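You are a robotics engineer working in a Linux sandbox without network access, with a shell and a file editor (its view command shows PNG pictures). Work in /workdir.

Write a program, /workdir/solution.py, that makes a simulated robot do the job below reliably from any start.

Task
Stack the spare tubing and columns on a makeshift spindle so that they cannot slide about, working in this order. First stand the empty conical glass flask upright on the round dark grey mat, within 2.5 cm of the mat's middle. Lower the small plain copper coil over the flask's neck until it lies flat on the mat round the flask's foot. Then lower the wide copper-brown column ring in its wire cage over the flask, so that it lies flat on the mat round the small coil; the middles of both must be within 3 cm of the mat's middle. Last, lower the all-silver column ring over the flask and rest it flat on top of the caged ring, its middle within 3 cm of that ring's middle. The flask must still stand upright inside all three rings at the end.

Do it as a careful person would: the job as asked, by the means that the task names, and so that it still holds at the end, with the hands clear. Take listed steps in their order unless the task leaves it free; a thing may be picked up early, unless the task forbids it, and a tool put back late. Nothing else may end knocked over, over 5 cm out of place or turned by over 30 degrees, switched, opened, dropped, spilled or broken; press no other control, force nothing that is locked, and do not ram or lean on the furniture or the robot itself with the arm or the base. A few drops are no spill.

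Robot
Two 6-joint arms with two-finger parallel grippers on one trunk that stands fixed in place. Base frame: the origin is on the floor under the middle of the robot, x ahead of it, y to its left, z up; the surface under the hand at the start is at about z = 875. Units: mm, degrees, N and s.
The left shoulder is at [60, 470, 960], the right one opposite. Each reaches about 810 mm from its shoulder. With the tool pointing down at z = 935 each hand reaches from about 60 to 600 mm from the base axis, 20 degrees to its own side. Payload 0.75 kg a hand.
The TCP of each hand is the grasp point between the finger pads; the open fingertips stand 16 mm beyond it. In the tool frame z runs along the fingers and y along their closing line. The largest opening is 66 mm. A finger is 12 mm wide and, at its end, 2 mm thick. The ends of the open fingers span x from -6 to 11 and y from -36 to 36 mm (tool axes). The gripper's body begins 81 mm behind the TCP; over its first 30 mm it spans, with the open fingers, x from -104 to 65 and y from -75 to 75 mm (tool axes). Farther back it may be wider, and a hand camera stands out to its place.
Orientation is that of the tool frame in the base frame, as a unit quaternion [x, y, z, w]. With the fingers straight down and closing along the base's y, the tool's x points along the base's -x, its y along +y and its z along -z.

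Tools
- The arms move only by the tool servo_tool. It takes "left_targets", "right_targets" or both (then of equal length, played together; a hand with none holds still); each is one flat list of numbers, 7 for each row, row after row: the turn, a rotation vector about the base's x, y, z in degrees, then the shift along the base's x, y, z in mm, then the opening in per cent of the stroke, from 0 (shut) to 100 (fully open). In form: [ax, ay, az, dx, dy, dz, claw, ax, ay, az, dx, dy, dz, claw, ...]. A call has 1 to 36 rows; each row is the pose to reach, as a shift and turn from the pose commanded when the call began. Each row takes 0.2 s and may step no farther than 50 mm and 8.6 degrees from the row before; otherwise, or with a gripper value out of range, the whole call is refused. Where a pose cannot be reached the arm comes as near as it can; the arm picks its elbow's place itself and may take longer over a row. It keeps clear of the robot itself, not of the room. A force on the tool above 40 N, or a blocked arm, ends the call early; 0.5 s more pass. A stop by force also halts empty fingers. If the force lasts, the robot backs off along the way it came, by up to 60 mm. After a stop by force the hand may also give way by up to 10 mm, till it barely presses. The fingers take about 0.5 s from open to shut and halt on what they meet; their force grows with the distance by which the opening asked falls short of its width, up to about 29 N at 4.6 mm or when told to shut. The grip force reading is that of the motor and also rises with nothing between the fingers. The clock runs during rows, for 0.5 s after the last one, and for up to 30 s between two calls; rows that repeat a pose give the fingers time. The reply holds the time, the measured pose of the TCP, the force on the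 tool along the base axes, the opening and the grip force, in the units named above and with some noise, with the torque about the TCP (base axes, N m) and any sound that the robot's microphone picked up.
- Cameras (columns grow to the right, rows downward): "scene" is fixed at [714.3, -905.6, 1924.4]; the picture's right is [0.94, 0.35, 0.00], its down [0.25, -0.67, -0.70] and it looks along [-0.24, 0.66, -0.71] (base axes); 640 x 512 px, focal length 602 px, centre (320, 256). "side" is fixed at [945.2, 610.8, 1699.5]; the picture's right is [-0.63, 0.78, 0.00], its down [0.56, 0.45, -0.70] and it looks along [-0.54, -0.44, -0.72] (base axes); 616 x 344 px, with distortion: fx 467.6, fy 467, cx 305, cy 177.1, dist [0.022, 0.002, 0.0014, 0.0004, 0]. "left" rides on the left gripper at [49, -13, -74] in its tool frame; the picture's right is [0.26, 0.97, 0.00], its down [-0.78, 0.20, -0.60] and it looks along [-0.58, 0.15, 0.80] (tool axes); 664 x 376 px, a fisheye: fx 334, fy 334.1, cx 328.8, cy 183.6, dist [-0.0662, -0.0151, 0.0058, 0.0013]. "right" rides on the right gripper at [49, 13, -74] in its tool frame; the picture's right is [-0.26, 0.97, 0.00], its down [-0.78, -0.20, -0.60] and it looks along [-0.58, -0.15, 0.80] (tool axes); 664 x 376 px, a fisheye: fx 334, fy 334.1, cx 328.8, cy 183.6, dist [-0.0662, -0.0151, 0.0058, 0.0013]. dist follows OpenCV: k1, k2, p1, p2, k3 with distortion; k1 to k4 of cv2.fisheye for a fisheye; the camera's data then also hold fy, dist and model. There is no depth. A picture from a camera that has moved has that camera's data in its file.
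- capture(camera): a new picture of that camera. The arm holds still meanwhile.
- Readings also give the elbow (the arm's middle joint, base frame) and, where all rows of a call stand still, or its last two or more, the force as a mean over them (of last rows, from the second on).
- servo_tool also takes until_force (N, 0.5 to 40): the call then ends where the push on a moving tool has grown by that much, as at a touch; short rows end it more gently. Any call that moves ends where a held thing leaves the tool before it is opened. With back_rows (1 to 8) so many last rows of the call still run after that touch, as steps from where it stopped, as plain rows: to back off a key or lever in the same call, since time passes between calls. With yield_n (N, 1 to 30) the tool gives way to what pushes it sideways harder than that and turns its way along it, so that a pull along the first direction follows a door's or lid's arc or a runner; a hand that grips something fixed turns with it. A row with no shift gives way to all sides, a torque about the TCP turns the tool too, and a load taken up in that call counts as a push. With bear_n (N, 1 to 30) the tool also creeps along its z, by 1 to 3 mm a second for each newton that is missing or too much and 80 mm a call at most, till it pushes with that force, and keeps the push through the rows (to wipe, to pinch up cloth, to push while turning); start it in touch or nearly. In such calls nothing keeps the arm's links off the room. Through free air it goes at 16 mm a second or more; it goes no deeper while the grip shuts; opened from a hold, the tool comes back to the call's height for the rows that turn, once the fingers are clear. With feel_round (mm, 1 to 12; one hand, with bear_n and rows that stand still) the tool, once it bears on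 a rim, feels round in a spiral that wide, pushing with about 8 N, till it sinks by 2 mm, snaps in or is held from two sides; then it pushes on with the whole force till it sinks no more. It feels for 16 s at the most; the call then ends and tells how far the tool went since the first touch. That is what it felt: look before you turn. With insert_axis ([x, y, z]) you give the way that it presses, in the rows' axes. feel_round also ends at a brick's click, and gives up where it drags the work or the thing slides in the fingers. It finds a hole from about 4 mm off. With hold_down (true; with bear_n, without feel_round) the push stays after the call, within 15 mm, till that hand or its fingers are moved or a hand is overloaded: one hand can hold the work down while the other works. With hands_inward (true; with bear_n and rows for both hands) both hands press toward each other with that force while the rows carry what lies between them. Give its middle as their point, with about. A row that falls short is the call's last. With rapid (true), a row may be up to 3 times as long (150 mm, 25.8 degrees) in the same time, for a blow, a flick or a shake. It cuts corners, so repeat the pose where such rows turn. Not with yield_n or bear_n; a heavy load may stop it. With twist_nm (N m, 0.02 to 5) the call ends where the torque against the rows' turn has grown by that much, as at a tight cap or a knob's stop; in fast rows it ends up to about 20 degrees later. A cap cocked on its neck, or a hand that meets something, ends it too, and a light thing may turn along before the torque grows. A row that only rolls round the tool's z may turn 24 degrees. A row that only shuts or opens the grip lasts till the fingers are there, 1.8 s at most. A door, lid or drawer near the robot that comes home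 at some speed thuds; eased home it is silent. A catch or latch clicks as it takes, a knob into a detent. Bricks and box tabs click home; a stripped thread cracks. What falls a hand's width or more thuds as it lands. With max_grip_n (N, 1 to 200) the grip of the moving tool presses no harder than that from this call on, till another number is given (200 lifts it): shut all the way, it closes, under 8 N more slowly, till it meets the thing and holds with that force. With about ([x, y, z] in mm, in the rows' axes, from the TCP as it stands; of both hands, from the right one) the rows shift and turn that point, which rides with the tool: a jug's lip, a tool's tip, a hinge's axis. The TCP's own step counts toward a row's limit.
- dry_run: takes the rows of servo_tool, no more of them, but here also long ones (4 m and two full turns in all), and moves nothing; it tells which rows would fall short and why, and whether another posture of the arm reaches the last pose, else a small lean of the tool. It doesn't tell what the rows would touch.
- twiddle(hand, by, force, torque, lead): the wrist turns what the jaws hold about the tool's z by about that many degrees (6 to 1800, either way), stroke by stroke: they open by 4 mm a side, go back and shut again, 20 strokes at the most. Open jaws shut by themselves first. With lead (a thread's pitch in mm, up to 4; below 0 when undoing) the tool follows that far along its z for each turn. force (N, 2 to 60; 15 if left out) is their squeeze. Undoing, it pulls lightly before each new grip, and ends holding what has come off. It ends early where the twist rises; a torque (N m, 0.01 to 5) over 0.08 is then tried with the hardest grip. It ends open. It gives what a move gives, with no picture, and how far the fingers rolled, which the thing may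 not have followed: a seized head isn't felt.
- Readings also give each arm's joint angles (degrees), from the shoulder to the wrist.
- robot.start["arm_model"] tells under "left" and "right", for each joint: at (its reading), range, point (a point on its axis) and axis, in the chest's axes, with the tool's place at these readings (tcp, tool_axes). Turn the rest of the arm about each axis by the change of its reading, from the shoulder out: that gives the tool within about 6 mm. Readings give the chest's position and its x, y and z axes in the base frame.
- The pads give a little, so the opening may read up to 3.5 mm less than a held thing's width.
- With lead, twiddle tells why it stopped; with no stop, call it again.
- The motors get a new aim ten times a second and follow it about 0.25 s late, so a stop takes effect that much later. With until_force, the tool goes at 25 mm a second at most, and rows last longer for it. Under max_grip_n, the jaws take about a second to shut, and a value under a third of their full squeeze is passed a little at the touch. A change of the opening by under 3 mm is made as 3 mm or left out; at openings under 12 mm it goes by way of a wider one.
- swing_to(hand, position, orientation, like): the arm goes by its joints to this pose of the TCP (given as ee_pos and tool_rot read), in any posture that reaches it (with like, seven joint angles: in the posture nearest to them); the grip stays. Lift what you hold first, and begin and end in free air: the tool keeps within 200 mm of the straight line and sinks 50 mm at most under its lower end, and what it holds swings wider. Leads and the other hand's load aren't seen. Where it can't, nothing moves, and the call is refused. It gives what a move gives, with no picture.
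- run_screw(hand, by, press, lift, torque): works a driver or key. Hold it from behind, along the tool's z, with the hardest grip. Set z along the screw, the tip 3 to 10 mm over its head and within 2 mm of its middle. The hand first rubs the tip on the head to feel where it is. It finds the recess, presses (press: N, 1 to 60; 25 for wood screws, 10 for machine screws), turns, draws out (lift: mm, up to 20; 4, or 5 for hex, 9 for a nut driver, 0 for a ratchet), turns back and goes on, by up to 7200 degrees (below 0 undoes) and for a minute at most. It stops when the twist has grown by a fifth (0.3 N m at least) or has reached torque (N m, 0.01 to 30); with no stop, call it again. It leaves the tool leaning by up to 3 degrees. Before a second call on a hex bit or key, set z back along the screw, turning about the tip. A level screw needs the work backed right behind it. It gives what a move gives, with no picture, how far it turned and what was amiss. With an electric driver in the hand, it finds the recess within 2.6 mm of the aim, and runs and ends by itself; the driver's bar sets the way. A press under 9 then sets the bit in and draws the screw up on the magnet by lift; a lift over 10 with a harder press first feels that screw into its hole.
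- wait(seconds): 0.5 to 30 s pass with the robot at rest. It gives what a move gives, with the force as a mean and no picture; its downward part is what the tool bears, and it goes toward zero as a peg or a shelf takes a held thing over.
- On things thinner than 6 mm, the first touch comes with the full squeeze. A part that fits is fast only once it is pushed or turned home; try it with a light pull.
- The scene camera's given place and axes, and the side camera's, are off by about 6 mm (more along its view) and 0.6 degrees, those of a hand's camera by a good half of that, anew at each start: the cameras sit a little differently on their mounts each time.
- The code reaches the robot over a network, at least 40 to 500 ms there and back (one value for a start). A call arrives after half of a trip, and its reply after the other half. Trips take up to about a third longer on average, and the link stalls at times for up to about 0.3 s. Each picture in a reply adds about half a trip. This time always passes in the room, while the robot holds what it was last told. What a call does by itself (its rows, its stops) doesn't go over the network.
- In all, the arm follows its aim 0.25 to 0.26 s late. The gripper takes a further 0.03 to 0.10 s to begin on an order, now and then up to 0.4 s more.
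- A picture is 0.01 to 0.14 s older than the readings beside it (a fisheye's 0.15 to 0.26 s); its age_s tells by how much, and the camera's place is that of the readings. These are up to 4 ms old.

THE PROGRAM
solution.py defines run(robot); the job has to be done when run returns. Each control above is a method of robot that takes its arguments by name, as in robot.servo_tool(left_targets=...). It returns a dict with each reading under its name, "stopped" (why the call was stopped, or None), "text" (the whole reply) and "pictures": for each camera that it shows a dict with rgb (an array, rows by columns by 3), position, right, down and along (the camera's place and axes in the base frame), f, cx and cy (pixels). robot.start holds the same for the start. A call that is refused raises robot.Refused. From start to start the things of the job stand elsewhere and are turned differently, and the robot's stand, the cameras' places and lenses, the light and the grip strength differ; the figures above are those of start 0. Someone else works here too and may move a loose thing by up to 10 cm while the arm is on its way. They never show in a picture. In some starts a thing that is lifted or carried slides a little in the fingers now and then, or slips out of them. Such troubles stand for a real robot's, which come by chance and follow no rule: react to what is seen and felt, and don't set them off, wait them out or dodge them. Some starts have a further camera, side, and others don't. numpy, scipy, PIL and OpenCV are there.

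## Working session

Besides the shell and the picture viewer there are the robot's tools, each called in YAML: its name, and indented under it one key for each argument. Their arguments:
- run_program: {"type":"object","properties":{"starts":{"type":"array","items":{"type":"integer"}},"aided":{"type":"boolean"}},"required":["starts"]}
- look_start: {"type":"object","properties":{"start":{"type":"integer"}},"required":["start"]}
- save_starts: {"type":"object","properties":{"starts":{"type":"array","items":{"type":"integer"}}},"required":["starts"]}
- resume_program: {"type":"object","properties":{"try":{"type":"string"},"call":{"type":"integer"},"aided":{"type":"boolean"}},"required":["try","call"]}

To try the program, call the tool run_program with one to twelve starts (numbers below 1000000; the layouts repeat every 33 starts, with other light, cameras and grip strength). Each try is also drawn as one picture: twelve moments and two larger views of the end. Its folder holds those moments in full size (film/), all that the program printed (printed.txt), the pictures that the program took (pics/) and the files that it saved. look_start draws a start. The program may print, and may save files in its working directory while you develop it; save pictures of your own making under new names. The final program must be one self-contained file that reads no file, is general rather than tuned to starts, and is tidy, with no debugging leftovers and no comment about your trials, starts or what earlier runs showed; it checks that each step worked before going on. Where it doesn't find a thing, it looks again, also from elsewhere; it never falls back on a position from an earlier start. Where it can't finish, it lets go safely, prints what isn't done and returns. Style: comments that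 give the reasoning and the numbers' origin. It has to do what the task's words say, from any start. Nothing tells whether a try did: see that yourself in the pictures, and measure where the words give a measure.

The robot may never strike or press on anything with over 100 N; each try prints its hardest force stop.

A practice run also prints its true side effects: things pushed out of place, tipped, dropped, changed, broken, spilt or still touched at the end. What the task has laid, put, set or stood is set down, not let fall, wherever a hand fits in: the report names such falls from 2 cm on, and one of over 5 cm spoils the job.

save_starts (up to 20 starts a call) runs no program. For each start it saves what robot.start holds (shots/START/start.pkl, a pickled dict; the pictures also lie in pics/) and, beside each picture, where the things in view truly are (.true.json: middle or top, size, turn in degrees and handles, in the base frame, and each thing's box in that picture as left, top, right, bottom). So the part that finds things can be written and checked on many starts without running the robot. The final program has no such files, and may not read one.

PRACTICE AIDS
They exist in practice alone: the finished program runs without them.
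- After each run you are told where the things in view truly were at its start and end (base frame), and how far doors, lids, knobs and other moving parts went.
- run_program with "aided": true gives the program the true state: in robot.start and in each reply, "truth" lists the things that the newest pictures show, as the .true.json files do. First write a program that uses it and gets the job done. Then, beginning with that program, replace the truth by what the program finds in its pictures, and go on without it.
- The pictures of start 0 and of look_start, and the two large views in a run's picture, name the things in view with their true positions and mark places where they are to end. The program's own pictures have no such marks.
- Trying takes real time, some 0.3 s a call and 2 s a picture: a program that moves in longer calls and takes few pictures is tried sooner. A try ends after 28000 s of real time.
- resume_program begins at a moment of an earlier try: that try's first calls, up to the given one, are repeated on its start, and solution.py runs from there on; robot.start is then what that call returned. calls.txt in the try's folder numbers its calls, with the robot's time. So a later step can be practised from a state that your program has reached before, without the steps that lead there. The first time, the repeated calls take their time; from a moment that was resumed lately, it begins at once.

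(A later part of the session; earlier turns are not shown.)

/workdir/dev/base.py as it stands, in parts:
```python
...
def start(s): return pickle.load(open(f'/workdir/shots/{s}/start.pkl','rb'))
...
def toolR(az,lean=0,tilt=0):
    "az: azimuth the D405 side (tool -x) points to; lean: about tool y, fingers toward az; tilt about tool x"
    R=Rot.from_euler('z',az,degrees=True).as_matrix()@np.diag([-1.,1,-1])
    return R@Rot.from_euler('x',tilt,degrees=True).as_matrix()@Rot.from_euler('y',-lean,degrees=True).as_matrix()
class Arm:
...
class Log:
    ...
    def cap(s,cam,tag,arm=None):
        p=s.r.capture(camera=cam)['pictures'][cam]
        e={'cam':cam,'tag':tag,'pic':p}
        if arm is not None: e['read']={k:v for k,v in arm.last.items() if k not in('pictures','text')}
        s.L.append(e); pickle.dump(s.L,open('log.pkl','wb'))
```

View /workdir/dev/m1.png

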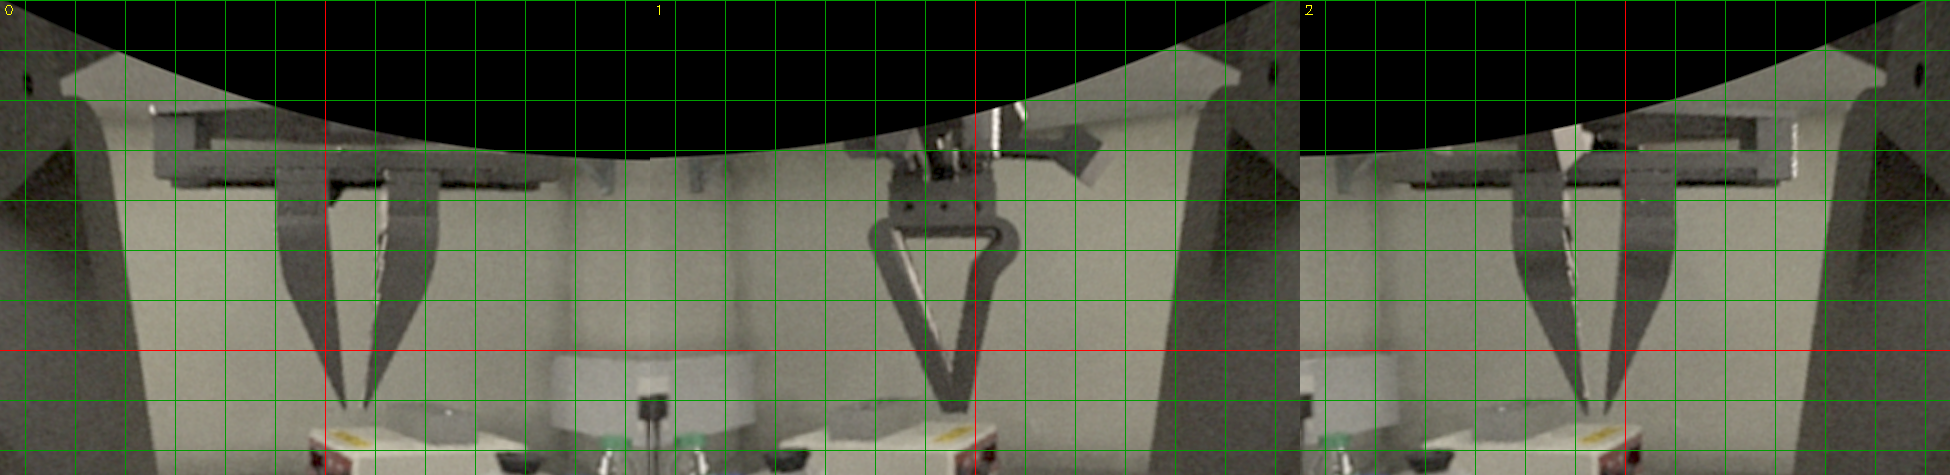

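View /workdir/dev/m2.png

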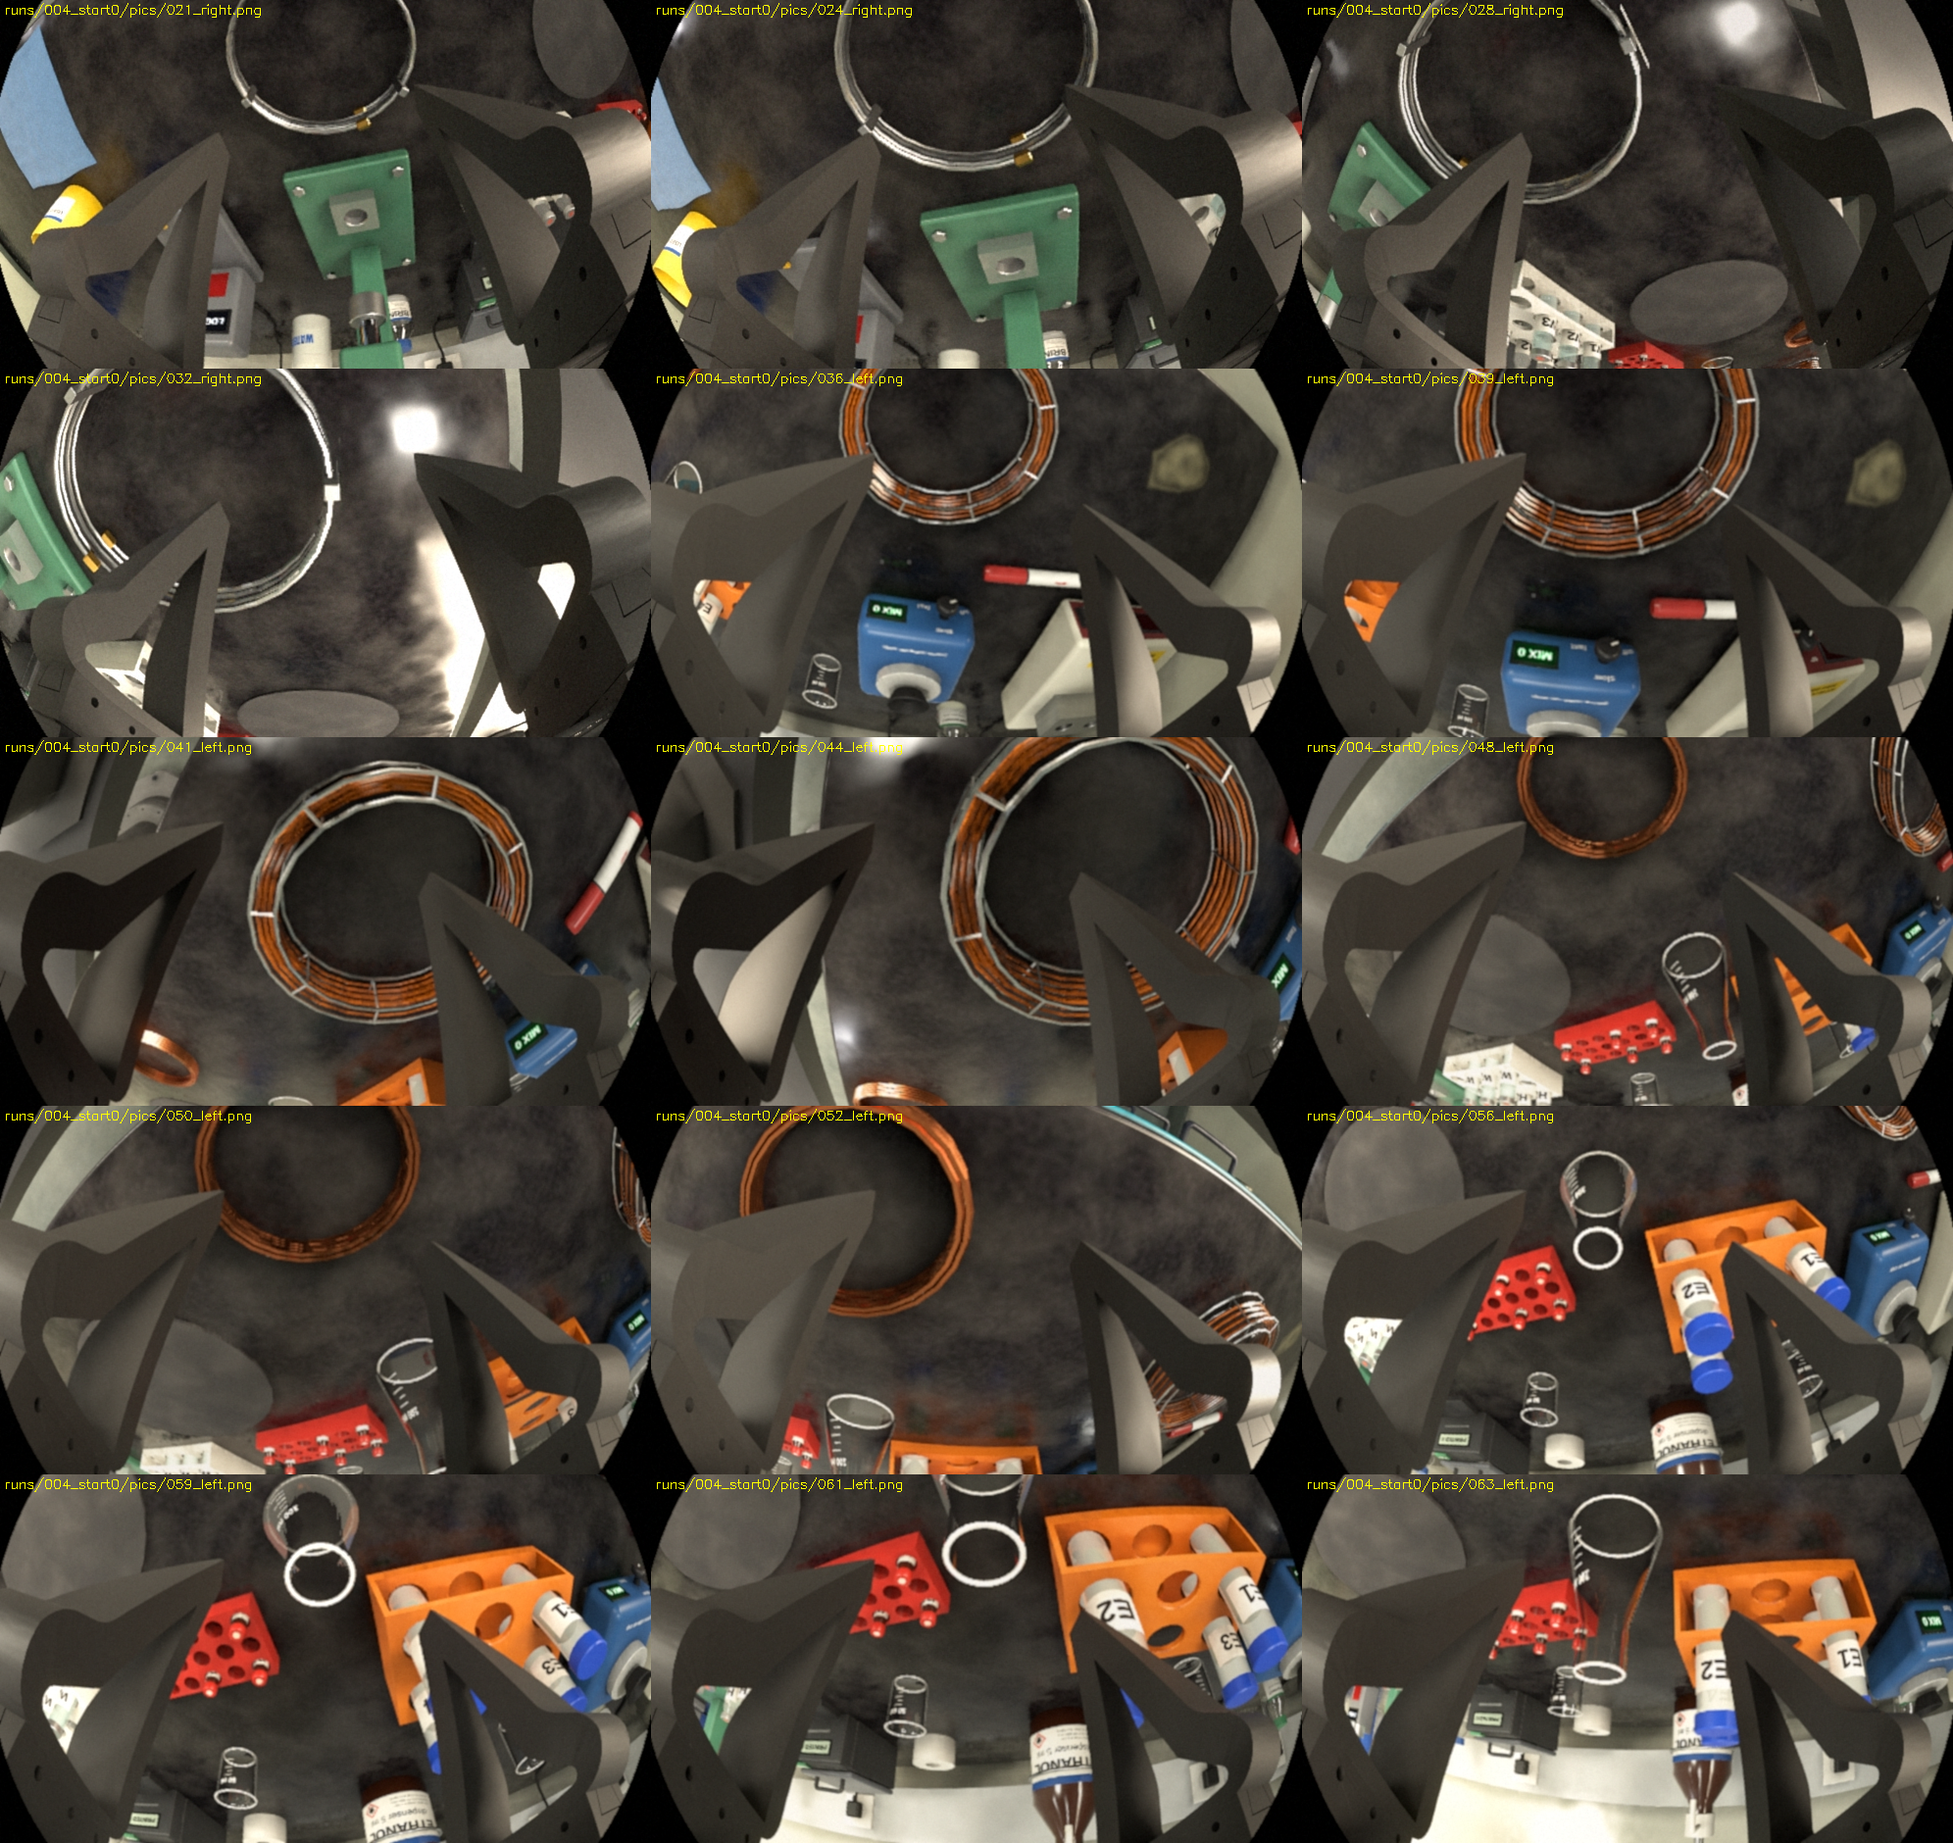

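```bash
cd /workdir; cat >> dev/base.py <<'E'
def Rz(a): c,s=np.cos(a),np.sin(a); return np.array([[c,-s,0],[s,c,0],[0,0,1]])
def Ry(a): c,s=np.cos(a),np.sin(a); return np.array([[c,0,s],[0,1,0],[-s,0,c]])
SH={'left':np.array([60,470,960.]),'right':np.array([60,-470,960.])}
L1,L2,L3=305.8,300.0,199.7
def fk(side,q):
    q=np.radians(q)
    A=Rz(q[0]); b=q[1]+q[2]
    R=A@Ry(b)@Rz(q[3])@Ry(q[4])@Rz(q[5])
    return SH[side]+A@(L1*Ry(q[1]+np.radians(11.2))[:,2]+L2*Ry(b)[:,2])+L3*R[:,2],R
def ik(side,p,R):
    w=p-L3*R[:,2]-SH[side]; az=np.arctan2(w[1],w[0]); r=np.hypot(w[0],w[1]); d=np.linalg.norm(w)
    bend=np.arccos(np.clip((d*d-L1*L1-L2*L2)/(2*L1*L2),-1,1))
    a=np.arctan2(r,w[2])-np.arctan2(L2*np.sin(bend),L1+L2*np.cos(bend))
    M=(Rz(az)@Ry(a+bend)).T@R
    return np.degrees([az,a-np.radians(11.2),bend+np.radians(11.2),np.arctan2(M[1,2],M[0,2]),np.arccos(M[2,2]),np.arctan2(M[2,1],-M[2,0])])
def readq(side,r):
    q=np.array(r[side+'_joint angles'])[[0,1,3,4,5,6]]
    return q*np.array([-1,1,1,-1,1,-1]) if side=='left' else q
E
cat > solution.py <<'E'
import sys,time; sys.path.insert(0,'/workdir/dev')
from base import *
np.set_printoptions(suppress=True,linewidth=200)
def run(robot):
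    D=[]
    t=time.time()
    for side,c,az in [('left',[380,130,1080],-40),('right',[350,-250,1040],20)]:
        A=Arm(robot,side)
        def go(p,R=None,**k):
            r=A.go(p,R,**k); D.append((side,A.p.copy(),A.R.copy(),{k:v for k,v in r.items() if k!='pictures'}))
        if side=='left':
            B=Arm(robot,'right'); B.go([300,-300,1100],toolR(0))
        else:
            A=B
        c=np.array(c,float)
        go(c,toolR(az))
        q0=ik(side,c,toolR(az))
        for d in [1,1,1,1,-0.5,-0.5,-0.5,-0.5,-0.5,-0.5,-0.5,-0.5,-3,0,0,0.5,0.5,0.5,0.5,0.5,0.5,0.5,0.5,5,-8,8]:
            q0=q0+d*np.array([1,1,-1,1,1,1])
            go(*fk(side,q0))
        go(c+[-40,100 if side=='left' else 0,20],toolR(az))
    print(time.time()-t)
    pickle.dump(D,open('fric.pkl','wb'))
E
cat > dev/fric.py <<'E'
import sys; sys.path.insert(0,'dev')
from base import *
np.set_printoptions(suppress=True,linewidth=200,precision=2)
D=pickle.load(open(sys.argv[1],'rb'));pq=0
for side,p,R,r in D:
    qc=ik(side,p,R); m=np.array(r[side+'_ee_pos']); Rm=Rot.from_quat(r[side+'_tool_rot']).as_matrix(); q=ik(side,m,Rm)
    print(side[0],(qc-pq)[1].round(1),'\tlag',qc-q,'ikerr',np.abs(q-readq(side,r)).max().round(2),np.array(r[side+'_force'])); pq=qc
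E
```

```text
(no output)
```

run_program:
  starts: [1,2]

```text
start 1: the program ran to its end; ended at 72 s after 57 calls; force stops 0; side effects: none; picture: runs/005_start1/film.png
truly, at the start (base frame, mm): conical flask middle [473.0, 232.0, 928.0], turned 56.0 degrees; mouse mat middle [390.0, 0.0, 876.0], turned -90.0 degrees; tubing coil middle [330.0, 180.0, 883.0], turned 74.0 degrees; capillary column middle [447.0, 455.0, 892.0], turned -90.0 degrees; packed column middle [399.0, -282.0, 892.0], turned -58.0 degrees; centrifuge tube middle [594.0, 362.0, 938.0], turned -90.0 degrees; crimp cap middle [580.0, -80.0, 958.0], turned -90.0 degrees; centrifuge tube middle [594.0, 258.0, 938.0], turned -90.0 degrees; autosampler vial middle [568.0, 25.0, 896.0], turned -90.0 degrees; crimp cap middle [580.0, -120.0, 958.0], turned -90.0 degrees; headspace vial middle [580.0, -80.0, 918.0], turned -90.0 degrees; autosampler vial middle [568.0, 91.0, 896.0], turned -90.0 degrees; crimp cap middle [580.0, -160.0, 958.0], turned -90.0 degrees; headspace vial middle [580.0, -120.0, 918.0], turned -90.0 degrees; centrifuge tube middle [646.0, 362.0, 938.0], turned -90.0 degrees; autosampler vial middle [568.0, 135.0, 896.0], turned -90.0 degrees
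truly, at the end (base frame, mm): conical flask middle [473.0, 232.0, 928.0], turned 56.0 degrees; mouse mat middle [390.0, 0.0, 876.0], turned -90.0 degrees; tubing coil middle [330.0, 180.0, 883.0], turned 74.0 degrees; capillary column middle [447.0, 455.0, 892.0], turned -90.0 degrees; packed column middle [399.0, -282.0, 892.0], turned -58.0 degrees; centrifuge tube middle [594.0, 258.0, 938.0], turned -90.0 degrees; crimp cap middle [580.0, -160.0, 958.0], turned -90.0 degrees; crimp cap middle [580.0, -120.0, 958.0], turned -90.0 degrees; headspace vial middle [580.0, -160.0, 918.0], turned -90.0 degrees; autosampler vial middle [568.0, 135.0, 896.0], turned -90.0 degrees; centrifuge tube middle [594.0, 362.0, 938.0], turned -90.0 degrees; headspace vial middle [580.0, -120.0, 918.0], turned -90.0 degrees; autosampler vial middle [568.0, 91.0, 896.0], turned -90.0 degrees; crimp cap middle [580.0, -80.0, 958.0], turned -90.0 degrees; crimping ram middle [630.0, -360.0, 1028.0], slid to -0.0 (shut 0.0, open 45.0); centrifuge tube middle [646.0, 258.0, 938.0], turned -90.0 degrees
truly, parts that move: crimping ram slides from 0 (shut) to 45 (open) mm: -0 at the start, -0 to -0 on the way, -0 at the end; crimping press lever turns from 0 (shut) to 65 (open) degrees: -0 at the start, -0 to -0 on the way, -0 at the end; vial upper drawer slides from 0 (shut) to 360 (open) mm: 0 at the start, 0 to 0 on the way, 0 at the end
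47.7 -245.6 1039.4] err [-0.2  0.9 -1. ] [ 0.1  1.7 -0. ] F [10.9, 10.0, 5.3] w 66.1 0.0 [37.2, 2.3, 0.0, 91.4, 1.6, 88.0, 17.2] None
right cmd [ 350. -250. 1040.] err [-0.2 -0.4 -0.5] [ 0.3  1.8 -0.1] F [11.8, 9.7, 4.6] w 66.1 0.2 [36.4, 1.7, 0.0, 91.9, 1.4, 87.7, 16.4] None
right cmd [ 362.6 -277.  1043.5] err [-0.1  1.2 -0.7] [ 0.7  1.6 -0.1] F [9.6, 8.4, 1.8] w 66.1 0.2 [33.6, -1.3, 0.0, 95.0, -1.5, 84.3, 13.4] None
right cmd [ 362.6 -277.  1043.5] err [ 0.   0.8 -0.7] [ 0.7  1.6 -0.1] F [9.7, 7.4, 1.3] w 66.1 0.1 [33.5, -1.4, 0.0, 95.0, -1.5, 84.3, 13.4] None
right cmd [ 362.6 -277.  1043.5] err [-0.2  0.6 -0.6] [ 0.7  1.6 -0.1] F [9.0, 7.2, 1.1] w 66.1 0.0 [33.5, -1.4, 0.0, 95.0, -1.5, 84.3, 13.4] None
right cmd [ 360.6 -272.5 1042.9] err [-0.2 -1.9  0.7] [ 0.5  1.  -0. ] F [-3.0, -2.6, -7.9] w 66.1 0.0 [33.9, -1.4, 0.0, 94.9, -1.5, 84.5, 13.7] None
right cmd [ 358.6 -267.9 1042.3] err [-1.  -2.7  4.4] [0.6 0.6 0. ] F [-7.2, -6.3, -7.3] w 66.1 0.0 [34.4, -1.4, 0.0, 94.3, -1.0, 85.3, 14.2] None
right cmd [ 356.6 -263.4 1041.7] err [-1.1 -3.1  7.1] [0.8 0.3 0.1] F [-10.0, -6.8, -6.6] w 66.1 0.0 [34.9, -1.2, 0.0, 93.6, -0.7, 85.9, 14.7] None
right cmd [ 354.4 -258.9 1041.1] err [-0.7 -3.1  6.6] [1.  0.1 0.1] F [-10.2, -7.1, -6.9] w 66.1 0.1 [35.3, -0.8, 0.0, 93.4, 0.0, 86.0, 15.1] None
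right cmd [ 352.3 -254.5 1040.6] err [-1.3 -3.6  6.7] [0.7 0.3 0.1] F [-9.5, -8.8, -6.5] w 66.1 0.0 [35.8, -0.2, 0.0, 92.8, 0.4, 86.9, 15.6] None
right cmd [ 350. -250. 1040.] err [-1.9 -4.5  7.6] [0.8 0.1 0.2] F [-9.7, -7.7, -6.6] w 66.1 0.0 [36.4, -0.1, 0.0, 92.6, 0.8, 87.2, 16.1] None
right cmd [ 347.7 -245.6 1039.4] err [-1.4 -3.7  7.4] [ 0.7  0.2 -0.3] F [-8.6, -9.0, -7.2] w 66.1 0.1 [37.0, 0.6, 0.0, 91.8, 1.2, 87.9, 17.2] None
right cmd [ 345.3 -241.2 1038.9] err [-1.7 -2.5  5.6] [ 0.8  0.3 -0.3] F [-9.5, -7.7, -5.1] w 66.1 0.1 [37.6, 1.1, 0.0, 91.7, 1.8, 87.9, 17.8] None
right cmd [ 318.5 -198.8 1033.8] err [-1.8 -3.5  7.2] [ 0.9  0.  -0.1] F [-10.1, -9.7, -7.1] w 66.1 0.0 [42.7, 5.8, 0.0, 86.9, 6.6, 92.9, 22.8] None
right cmd [ 358.6 -267.9 1042.3] err [-0.8  1.5  2.2] [0.3 1.3 0. ] F [12.8, 8.8, 4.9] w 66.1 0.1 [34.9, -0.4, 0.0, 93.5, -1.0, 85.9, 14.7] None
right cmd [ 318.5 -198.8 1033.8] err [-2.5 -3.9  7.8] [ 0.7  0.2 -0.2] F [-9.6, -9.1, -6.9] w 66.1 0.0 [42.7, 5.8, 0.0, 86.8, 6.7, 93.1, 22.9] None
right cmd [ 310. -250. 1060.] err [-0.6  0.4  2.2] [ 0.1  1.5 -0.1] F [10.0, 9.7, 6.0] w 66.1 0.2 [40.8, -4.4, 0.0, 94.7, 1.1, 90.8, 20.8] None
123.82128429412842

start 2: the program ran to its end; ended at 76 s after 57 calls; force stops 0; side effects: none; picture: runs/005_start2/film.png
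truly, at the start (base frame, mm): conical flask middle [514.0, 233.0, 928.0], turned 11.0 degrees; mouse mat middle [377.0, -18.0, 876.0], turned -173.0 degrees; tubing coil middle [317.0, 204.0, 883.0], turned -77.0 degrees; capillary column middle [361.0, 485.0, 892.0], turned 5.0 degrees; packed column middle [363.0, -304.0, 892.0], turned 121.0 degrees; centrifuge tube middle [594.0, 362.0, 938.0], turned -90.0 degrees; crimp cap middle [580.0, -80.0, 958.0], turned -90.0 degrees; centrifuge tube middle [594.0, 258.0, 938.0], turned -90.0 degrees; autosampler vial middle [568.0, 25.0, 896.0], turned -90.0 degrees; crimp cap middle [580.0, -120.0, 958.0], turned -90.0 degrees; headspace vial middle [580.0, -80.0, 918.0], turned -90.0 degrees; autosampler vial middle [568.0, 91.0, 896.0], turned -90.0 degrees; crimp cap middle [580.0, -160.0, 958.0], turned -90.0 degrees; headspace vial middle [580.0, -120.0, 918.0], turned -90.0 degrees; centrifuge tube middle [646.0, 362.0, 938.0], turned -90.0 degrees; autosampler vial middle [568.0, 135.0, 896.0], turned -90.0 degrees
truly, at the end (base frame, mm): conical flask middle [514.0, 233.0, 928.0], turned 11.0 degrees; mouse mat middle [377.0, -18.0, 876.0], turned -173.0 degrees; tubing coil middle [317.0, 204.0, 883.0], turned -77.0 degrees; capillary column middle [361.0, 485.0, 892.0], turned 5.0 degrees; packed column middle [363.0, -304.0, 892.0], turned 121.0 degrees; centrifuge tube middle [594.0, 258.0, 938.0], turned -90.0 degrees; crimp cap middle [580.0, -160.0, 958.0], turned -90.0 degrees; crimp cap middle [580.0, -120.0, 958.0], turned -90.0 degrees; autosampler vial middle [568.0, 135.0, 896.0], turned -90.0 degrees; headspace vial middle [580.0, -160.0, 918.0], turned -90.0 degrees; centrifuge tube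 middle [594.0, 362.0, 938.0], turned -90.0 degrees; headspace vial middle [580.0, -120.0, 918.0], turned -90.0 degrees; crimp cap middle [580.0, -80.0, 958.0], turned -90.0 degrees; autosampler vial middle [568.0, 91.0, 896.0], turned -90.0 degrees; centrifuge tube middle [646.0, 258.0, 938.0], turned -90.0 degrees; crimping ram middle [630.0, -360.0, 1028.0], slid to -0.0 (shut 0.0, open 45.0)
truly, parts that move: crimping ram slides from 0 (shut) to 45 (open) mm: -0 at the start, -0 to -0 on the way, -0 at the end; crimping press lever turns from 0 (shut) to 65 (open) degrees: -0 at the start, -0 to -0 on the way, -0 at the end; vial upper drawer slides from 0 (shut) to 360 (open) mm: 0 at the start, 0 to 0 on the way, 0 at the end
 [ 347.7 -245.6 1039.4] err [ 0.8  1.4 -0.2] [ 0.2  1.7 -0. ] F [13.5, 11.0, 6.4] w 66.0 0.1 [37.1, 2.5, 0.0, 90.9, 1.6, 88.3, 17.2] None
right cmd [ 350. -250. 1040.] err [1.  1.4 0.4] [ 0.3  1.7 -0.1] F [14.2, 11.0, 5.5] w 66.0 0.0 [36.6, 2.1, 0.0, 91.2, 1.2, 87.9, 16.6] None
right cmd [ 362.6 -277.  1043.5] err [1.6 1.7 0.6] [ 0.3  1.6 -0.1] F [13.2, 10.1, 6.3] w 66.0 0.0 [33.6, -0.8, 0.0, 94.1, -1.7, 84.9, 13.5] None
right cmd [ 362.6 -277.  1043.5] err [1.5 1.5 0.5] [ 0.3  1.6 -0.1] F [12.8, 9.9, 5.5] w 66.0 0.0 [33.6, -0.8, 0.0, 94.2, -1.7, 84.9, 13.5] None
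right cmd [ 362.6 -277.  1043.5] err [1.4 1.4 0.4] [ 0.3  1.6 -0.1] F [11.3, 8.7, 4.3] w 66.0 0.1 [33.6, -0.9, 0.0, 94.2, -1.8, 84.8, 13.5] None
right cmd [ 360.6 -272.5 1042.9] err [ 1.2 -1.   1. ] [ 0.4  1.2 -0.2] F [3.9, 1.1, -2.8] w 66.0 0.2 [33.9, -0.9, 0.0, 94.3, -1.5, 85.0, 13.8] None
right cmd [ 358.6 -267.9 1042.3] err [-0.4 -2.   1.7] [ 0.5  0.9 -0.1] F [-4.2, -3.5, -7.7] w 66.0 0.1 [34.4, -0.9, 0.0, 94.2, -1.0, 85.3, 14.3] None
right cmd [ 356.6 -263.4 1041.7] err [-1.7 -3.1  2.7] [ 0.6  0.7 -0.1] F [-5.6, -5.3, -8.1] w 66.0 0.0 [35.0, -1.0, 0.0, 94.2, -0.5, 85.6, 14.8] None
right cmd [ 354.4 -258.9 1041.1] err [-1.8 -3.3  6.7] [1.  0.3 0.1] F [-11.8, -9.7, -8.6] w 66.0 0.1 [35.3, -0.9, 0.0, 93.5, 0.1, 86.2, 15.2] None
right cmd [ 352.3 -254.5 1040.6] err [-1.6 -3.1  7.2] [0.9 0.4 0. ] F [-12.3, -10.3, -7.9] w 66.0 0.1 [35.9, -0.3, 0.0, 92.7, 0.4, 86.9, 15.8] None
right cmd [ 350. -250. 1040.] err [-2.4 -2.6  7.1] [0.8 0.3 0.1] F [-11.1, -10.9, -8.6] w 66.0 0.2 [36.7, 0.1, 0.0, 92.4, 0.7, 87.4, 16.5] None
right cmd [ 347.7 -245.6 1039.4] err [-1.8 -3.4  7.5] [1.  0.3 0.1] F [-11.5, -9.6, -8.0] w 66.0 0.0 [36.9, 0.5, 0.0, 92.0, 1.5, 87.6, 16.7] None
right cmd [ 345.3 -241.2 1038.9] err [-1.6 -2.9  5.7] [ 0.9  0.2 -0. ] F [-11.8, -10.1, -7.9] w 66.0 0.0 [37.5, 1.1, 0.0, 91.7, 1.9, 87.9, 17.4] None
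right cmd [ 318.5 -198.8 1033.8] err [-1.6 -4.7  4.8] [ 1.   0.2 -0.1] F [-11.2, -11.8, -6.9] w 66.0 0.1 [42.3, 5.8, 0.0, 87.4, 6.9, 92.5, 22.4] None
right cmd [ 358.6 -267.9 1042.3] err [ 1.2  2.7 -0.8] [0.5 1.5 0.2] F [13.9, 9.8, 6.4] w 66.0 0.1 [34.8, 0.1, 0.0, 93.5, -0.8, 85.5, 14.4] None
right cmd [ 318.5 -198.8 1033.8] err [-2.1 -4.1  6.2] [ 0.6  0.1 -0.5] F [-11.2, -11.7, -8.4] w 66.0 0.1 [42.7, 5.9, 0.0, 87.0, 6.5, 92.9, 23.0] None
right cmd [ 310. -250. 1060.] err [1.2 2.5 0.9] [0.3 1.5 0.1] F [11.2, 11.8, 7.2] w 66.0 0.0 [40.9, -4.0, 0.0, 94.5, 1.2, 90.3, 20.7] None
128.47584629058838
```

```bash
cd /workdir; python3 dev/fric.py runs/005_start1/fric.pkl; python3 dev/fric.py runs/005_start2/fric.pkl | head -28
```

```text
l 23.7 	lag [-0.09  0.09 -0.22  0.05  0.03  0.3 ] ikerr 0.06 [-13.8  15.6 -10.9]
l 1.0 	lag [ 0.04  0.32 -0.56  0.36  0.43  0.27] ikerr 0.16 [-15.6  14.9 -11. ]
l 1.0 	lag [ 0.16  0.62 -1.01  0.42  0.79  0.17] ikerr 0.1 [-8.   6.6 -2.8]
l 1.0 	lag [ 0.16  0.69 -1.4   0.28  0.9   0.35] ikerr 0.13 [-16.2  15.  -10.4]
l 1.0 	lag [ 0.22  0.36 -0.81  0.28  0.3   0.44] ikerr 0.05 [-16.2  15.2 -10.9]
l -0.5 	lag [-0.07 -0.09 -0.56 -0.08  0.29 -0.05] ikerr 0.12 [ 5.4 -4.   5.9]
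l -0.5 	lag [-0.11 -0.6  -0.02 -0.06 -0.17  0.07] ikerr 0.11 [ 2.1 -0.3  2.7]
l -0.5 	lag [-0.27 -1.09 -0.49  0.2   0.08 -0.37] ikerr 0.07 [ 16.  -13.2   8.7]
l -0.5 	lag [-0.25 -1.17 -1.29  0.08  0.83 -0.08] ikerr 0.16 [ 12.8 -11.4   4.3]
l -0.5 	lag [-0.1  -1.31 -1.28 -0.21  0.64  0.12] ikerr 0.16 [ 18.9 -16.7   8.5]
l -0.5 	lag [-0.04 -1.67 -0.98  0.01  0.38  0.23] ikerr 0.12 [ 8.8 -9.   0.2]
l -0.5 	lag [-0.06 -1.82 -0.35  0.16 -0.04 -0.16] ikerr 0.09 [ 4.8 -3.6 -2.4]
l -0.5 	lag [ 0.13 -1.82 -0.05 -0.2  -0.03  0.1 ] ikerr 0.04 [ 17.7 -18.1   9.8]
l -3.0 	lag [-0.02 -1.9   0.06 -0.03 -0.02  0.15] ikerr 0.32 [ 13.3 -15.    7.3]
l 0.0 	lag [-0.01 -1.87  0.04 -0.03 -0.02  0.17] ikerr 0.3 [ 13.4 -14.2   6.8]
l 0.0 	lag [-0.02 -1.7  -0.22  0.01  0.22  0.15] ikerr 0.08 [ 11.3 -14.3   5.7]
l 0.5 	lag [ 0.25 -1.12 -0.78  0.11  0.45  0.35] ikerr 0.09 [-4.4  4.  -8.5]
l 0.5 	lag [ 0.27 -0.65 -1.16  0.14  0.97  0.29] ikerr 0.12 [ 2.  -3.6  0. ]
l 0.5 	lag [ 0.31 -0.2  -1.44  0.3   0.97  0.28] ikerr 0.12 [-5.8  5.6 -7.3]
l 0.5 	lag [ 0.24  0.21 -0.92  0.34  0.67  0.53] ikerr 0.14 [-13.6  13.9 -10.8]
l 0.5 	lag [ 0.27  0.27 -0.9   0.22  0.76  0.44] ikerr 0.07 [-14.3  15.5 -10.8]
l 0.5 	lag [ 0.09  0.75 -1.45  0.36  1.27  0.18] ikerr 0.1 [-6.1  5.3 -2.3]
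l 0.5 	lag [ 0.1   0.53 -1.25  0.45  1.07  0.11] ikerr 0.2 [-13.   12.3  -9.2]
l 0.5 	lag [ 0.04  0.33 -0.96  0.46  0.6   0.4 ] ikerr 0.06 [-14.6  14.7 -10.3]
l 5.0 	lag [ 0.23  0.21 -0.63  0.39  0.29  0.15] ikerr 0.08 [-17.6  15.3 -11.4]
l -8.0 	lag [-0.19 -1.96  0.13 -0.02  0.1  -0.19] ikerr 0.12 [ 16.8 -17.3   9.5]
l 8.0 	lag [-0.06  0.27 -0.52  0.5   0.44  0.03] ikerr 0.1 [-17.5  15.3 -11.6]
l -27.3 	lag [-0.06 -1.31  0.69  0.12 -0.68  0.08] ikerr 0.09 [ 12.  -10.1   8.2]
r -1.4 	lag [ 0.86  0.89  0.22 -0.87 -1.06  0.6 ] ikerr 0.07 [-10.   -7.2  -4.3]
r 1.0 	lag [ 0.92  0.91  0.22 -0.96 -0.66  0.92] ikerr 0.1 [-9.2 -8.6 -8. ]
r 1.0 	lag [ 0.8   0.86  0.17 -0.78 -0.79  0.69] ikerr 0.11 [-10.3  -7.8  -6.5]
r 1.0 	lag [ 0.8   0.7   0.45 -0.68 -0.94  0.71] ikerr 0.03 [-10.5  -9.8  -6.9]
r 1.0 	lag [ 0.79  1.01  0.05 -0.71 -0.54  0.57] ikerr 0.11 [-9.8 -8.4 -5.5]
r -0.5 	lag [ 0.47  0.46  0.6  -0.94 -1.08  0.36] ikerr 0.09 [-1.3 -0.3  0.6]
r -0.5 	lag [ 0.55 -0.14  1.23 -0.93 -1.52  0.44] ikerr 0.16 [4.1 4.  3.9]
r -0.5 	lag [ 0.56 -0.55  0.95 -0.98 -1.08  0.49] ikerr 0.12 [10.6  8.1  4.6]
r -0.5 	lag [ 0.6  -1.02  1.06 -1.2  -1.26  0.54] ikerr 0.11 [12.3 10.5  3.9]
r -0.5 	lag [ 0.63 -0.86  0.84 -1.18 -1.07  0.56] ikerr 0.1 [11.9  9.3  5. ]
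r -0.5 	lag [ 0.76 -0.94  1.04 -1.39 -1.22  0.68] ikerr 0.15 [9.8 8.9 4. ]
r -0.5 	lag [ 0.45 -0.92  0.91 -1.06 -1.26  0.45] ikerr 0.14 [10.9 10.   5.3]
r -0.5 	lag [ 0.73 -0.77  0.83 -1.28 -1.34  0.72] ikerr 0.12 [11.8  9.7  4.6]
r -3.0 	lag [ 0.64 -0.74  0.79 -1.46 -0.97  0.68] ikerr 0.12 [9.6 8.4 1.8]
r 0.0 	lag [ 0.7  -0.71  0.76 -1.47 -0.96  0.74] ikerr 0.11 [9.7 7.4 1.3]
r 0.0 	lag [ 0.71 -0.66  0.72 -1.47 -0.97  0.75] ikerr 0.06 [9.  7.2 1.1]
r 0.5 	lag [ 0.78 -0.11  0.3  -1.   -0.72  0.83] ikerr 0.15 [-3.  -2.6 -7.9]
r 0.5 	lag [ 0.74  0.41  0.38 -0.89 -0.9   0.84] ikerr 0.15 [-7.2 -6.3 -7.3]
r 0.5 	lag [ 0.76  0.7   0.53 -0.83 -1.02  0.89] ikerr 0.09 [-10.   -6.8  -6.6]
r 0.5 	lag [ 0.84  0.84  0.26 -0.93 -0.6   1.01] ikerr 0.08 [-10.2  -7.1  -6.9]
r 0.5 	lag [ 0.8   0.77  0.36 -0.82 -0.97  0.98] ikerr 0.1 [-9.5 -8.8 -6.5]
r 0.5 	lag [ 0.79  1.11  0.11 -0.72 -0.87  0.99] ikerr 0.1 [-9.7 -7.7 -6.6]
r 0.5 	lag [ 0.71  0.85  0.36 -0.68 -1.01  0.45] ikerr 0.06 [-8.6 -9.  -7.2]
r 0.5 	lag [ 0.59  0.8   0.08 -0.81 -0.62  0.37] ikerr 0.12 [-9.5 -7.7 -5.1]
r 5.0 	lag [ 0.54  1.21 -0.21 -0.62 -0.43  0.4 ] ikerr 0.14 [-10.1  -9.7  -7.1]
r -8.0 	lag [ 0.27 -0.64  1.21 -1.   -1.52  0.38] ikerr 0.1 [12.8  8.8  4.9]
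r 8.0 	lag [ 0.53  1.2  -0.1  -0.66 -0.78  0.25] ikerr 0.04 [-9.6 -9.1 -6.9]
r -12.0 	lag [ 0.52 -0.68  1.17 -1.06 -1.59  0.43] ikerr 0.11 [10.   9.7  6. ]
l 23.7 	lag [-0.02  0.71 -1.48  0.16  0.72  0.5 ] ikerr 0.05 [-15.   16.  -11.1]
l 1.0 	lag [ 0.11  0.2  -0.43  0.62  0.16  0.39] ikerr 0.13 [-15.6  16.1 -11.5]
l 1.0 	lag [ 0.15  0.81 -1.52  0.46  0.75  0.02] ikerr 0.06 [-16.7  15.1 -11.2]
l 1.0 	lag [-0.09  0.69 -1.38  0.9   0.91  0.1 ] ikerr 0.1 [-16.9  15.7 -11.4]
l 1.0 	lag [ 0.1   0.48 -1.33  0.44  0.91  0.03] ikerr 0.13 [-17.8  15.3 -11.1]
l -0.5 	lag [-0.03  0.02 -0.88 -0.08  0.52 -0.22] ikerr 0.08 [-9.5 10.6 -5.8]
l -0.5 	lag [-0.1  -0.53 -0.65  0.01  0.53 -0.12] ikerr 0.16 [10.5 -9.5  7.5]
l -0.5 	lag [-0.25 -0.93 -0.31  0.12  0.2  -0.12] ikerr 0.15 [ 4.4 -2.7  1.7]
l -0.5 	lag [-0.2  -1.48 -0.29  0.29  0.24 -0.14] ikerr 0.13 [ 16.6 -16.1   9.1]
l -0.5 	lag [-0.08 -1.89 -0.42 -0.11  0.42 -0.1 ] ikerr 0.25 [ 17.8 -16.7   8.4]
l -0.5 	lag [-0.15 -1.95 -0.36 -0.15  0.36 -0.06] ikerr 0.2 [ 18.6 -17.8   9.2]
l -0.5 	lag [-0.28 -2.05 -0.15  0.21  0.14 -0.11] ikerr 0.09 [ 18.5 -19.9   9.7]
l -0.5 	lag [-0.24 -2.02 -0.16  0.05  0.29 -0.1 ] ikerr 0.13 [ 12.8 -12.9   3.1]
l -3.0 	lag [-0.19 -1.92 -0.33 -0.08  0.22 -0.26] ikerr 0.13 [ 17.3 -19.1   9.2]
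l 0.0 	lag [-0.21 -1.84 -0.44  0.02  0.31 -0.27] ikerr 0.08 [ 15.4 -16.9   9.3]
l 0.0 	lag [-0.21 -1.81 -0.47  0.02  0.31 -0.26] ikerr 0.08 [ 15.  -16.1   8.4]
l 0.5 	lag [ 0.18 -1.21 -1.15  0.11  0.91  0.05] ikerr 0.14 [  8.9 -12.8   4.5]
l 0.5 	lag [-0.06 -0.71 -1.38  0.48  0.9  -0.09] ikerr 0.05 [-6.5  5.7 -9.3]
l 0.5 	lag [ 0.11 -0.21 -1.4   0.26  0.78 -0.04] ikerr 0.1 [-9.1  8.5 -9.6]
l 0.5 	lag [ 0.06  0.37 -1.47  0.39  0.95  0.36] ikerr 0.11 [-10.7  10.5  -8.6]
l 0.5 	lag [ 0.05  0.5  -0.96  0.12  0.53  0.3 ] ikerr 0.08 [-14.6  15.5 -11.4]
l 0.5 	lag [ 0.11  0.36 -0.74  0.26  0.38  0.29] ikerr 0.13 [-12.8  14.2  -9.2]
l 0.5 	lag [ 0.04  0.28 -0.78  0.45  0.59  0.15] ikerr 0.12 [-15.2  15.4 -11.3]
l 0.5 	lag [-0.1   0.26 -0.6   0.67  0.42  0.05] ikerr 0.15 [-15.8  15.  -10.6]
l 5.0 	lag [ 0.07 -0.11  0.34  0.56 -0.15  0.27] ikerr 0.1 [-12.7  11.7  -6.5]
l -8.0 	lag [ 0.03 -2.15  0.38  0.15 -0.25  0.08] ikerr 0.11 [ 17.6 -19.2   9.9]
l 8.0 	lag [-0.13  0.64 -1.45  0.82  0.86  0.09] ikerr 0.11 [-18.8  14.8 -11.3]
l -27.3 	lag [-0.14 -1.68  0.67  0.09 -0.54 -0.12] ikerr 0.08 [ 13.  -11.8   8.5]
```

```bash
cd /workdir; cat > dev/arm2.py <<'E'
from base import *
import time
np.set_printoptions(suppress=True,linewidth=200,precision=1)
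DEAD=np.array([0.1,0.85,0.35,0.1,0.1,0.1])
class Arm2:
    def __init__(s,robot,side):
        s.r=robot;s.side=side;s.claw=100;s.slack=np.zeros(6);s.read(robot.start);s.cp,s.cR=s.p,s.R;s.bias=np.zeros(6)
    def read(s,r):
        s.last=r;s.p=np.array(r[s.side+'_ee_pos']);s.R=Rot.from_quat(r[s.side+'_tool_rot']).as_matrix();s.q=ik(s.side,s.p,s.R)
        s.width=r[s.side+'_width']
    def swing(s,p,R):
        q0=s.q; s.cp,s.cR=np.array(p,float),R
        s.read(s.r.swing_to(hand=s.side,position=[float(x) for x in p],orientation=[float(x) for x in Rot.from_matrix(R).as_quat()]))
        s.slack=np.clip((s.q-q0)/DEAD/2,-1,1);s.bias=ik(s.side,s.cp,s.cR)-s.q-DEAD*s.slack
    def go(s,p=None,R=None,claw=None,step=30,hold=0,**kw):
        p=s.p if p is None else np.array(p,float);R=s.R if R is None else R;claw=s.claw if claw is None else claw
        d=p-s.p; w=Rot.from_matrix(R@s.R.T).as_rotvec()
        n=int(max(1,np.ceil(np.linalg.norm(d)/step),np.ceil(np.degrees(np.linalg.norm(w))/6.5)))
        rows=[];q=s.q.copy();sl=s.slack.copy();q0=s.q;lag0=ik(s.side,s.cp,s.cR)-s.q;sl0=s.slack.copy()
        for i in list(range(1,n+1))+[n]*hold:
            qd=ik(s.side,s.p+d*i/n,Rot.from_rotvec(w*i/n).as_matrix()@s.R)
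            mv=np.abs(qd-q)>0.12
            sl=np.where(mv,np.sign(qd-q),sl);q=np.where(mv,qd,q)
            pc,Rc=fk(s.side,qd+s.bias+DEAD*sl)
            rows+=list(Rot.from_matrix(Rc@s.cR.T).as_rotvec(degrees=True))+list(pc-s.cp)+[claw]
        t=time.time();c0=s.last['clock']
        r=s.r.servo_tool(**{s.side+'_targets':[float(x) for x in rows]},**kw)
        s.read(r);s.cp,s.cR,s.claw=pc,Rc,claw
        lag=ik(s.side,pc,Rc)-s.q
        s.slack=sl;s.bias=lag-DEAD*sl
        print(s.side[0],'to',p,'err',s.p-p,Rot.from_matrix(s.R@R.T).as_rotvec(degrees=True),'bias',s.bias,'F',r[s.side+'_force'],'w',s.width,r[s.side+'_grasp_force'],r['stopped'],f"t {time.time()-t:.1f}/{r['clock']-c0:.1f}",flush=True)
        return r
E
cat > solution.py <<'E'
import sys; sys.path.insert(0,'/workdir/dev')
from arm2 import *
def run(robot):
    T={t['name']:t for t in robot.start['truth']}
    L=Arm2(robot,'left');R=Arm2(robot,'right');g=Log(robot)
    def show(A,n):
        for t in A.last['truth']:
            if t['name']==n: print('   ',t,'in tool',(np.array(t['centre'])-A.p)@A.R)
    R.swing([330,-300,1080],toolR(60));L.swing([380,400,1080],toolR(-30))
    for A,n,rad,ztip,az,lean,tilt in [(L,'capillary column',74,14,-90,0,0),(L,'tubing coil',52,6,-110,0,0),(R,'packed column',79,12,90,0,0)]:
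        c=np.array(T[n]['centre']);Q=toolR(az,lean,tilt);sg=1 if A is L else -1
        p=c-sg*rad*toolR(az)[:,1];p[2]=875+ztip+16
        A.go(p+[0,0,130],Q,claw=60);A.go(p+[0,0,50],Q);A.go(p+[0,0,50],Q);g.cap(A.side,n+' hover',A)
        A.go(p,Q,step=15);A.go(p,Q);g.cap(A.side,n+' at',A);show(A,n)
        A.go(claw=0,hold=3);g.cap(A.side,n+' shut',A);show(A,n)
        A.go(p+[0,0,40],Q,step=15);g.cap(A.side,n+' up',A);g.cap('side',n+' up',A);show(A,n)
        A.go(p+[0,0,130],Q,step=25);g.cap(A.side,n+' up2',A);show(A,n)
        A.go(p+[0,0,15],Q,step=25);show(A,n)
        for k in (8,4,0,-4):
            A.go(p+[0,0,k],Q,step=25);show(A,n)
        A.go(claw=45,hold=2);show(A,n)
        A.go(p+[0,0,170],Q)
    n='conical flask';c=np.array(T[n]['centre']);Q=toolR(-30,10);A=L
    p=c.copy();p[2]=875+106-14
    A.go(p+[0,0,90],Q,claw=90);A.go(p+[0,0,45],Q);g.cap(A.side,n+' hover',A)
    A.go(p,Q,step=15);A.go(p,Q);g.cap(A.side,n+' at',A);show(A,n)
    A.go(claw=0,hold=3,max_grip_n=15);g.cap(A.side,n+' shut',A);show(A,n)
    A.go(p+[0,0,30],Q,step=15);g.cap(A.side,n+' up',A);g.cap('side',n+' up',A);show(A,n)
    A.go(p+[0,0,-10],Q,step=5,until_force=4);show(A,n);print(A.last['text'])
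    A.go(claw=90,hold=2);show(A,n)
    A.go(p+[0,0,80],Q)
E
```

```text
(no output)
```

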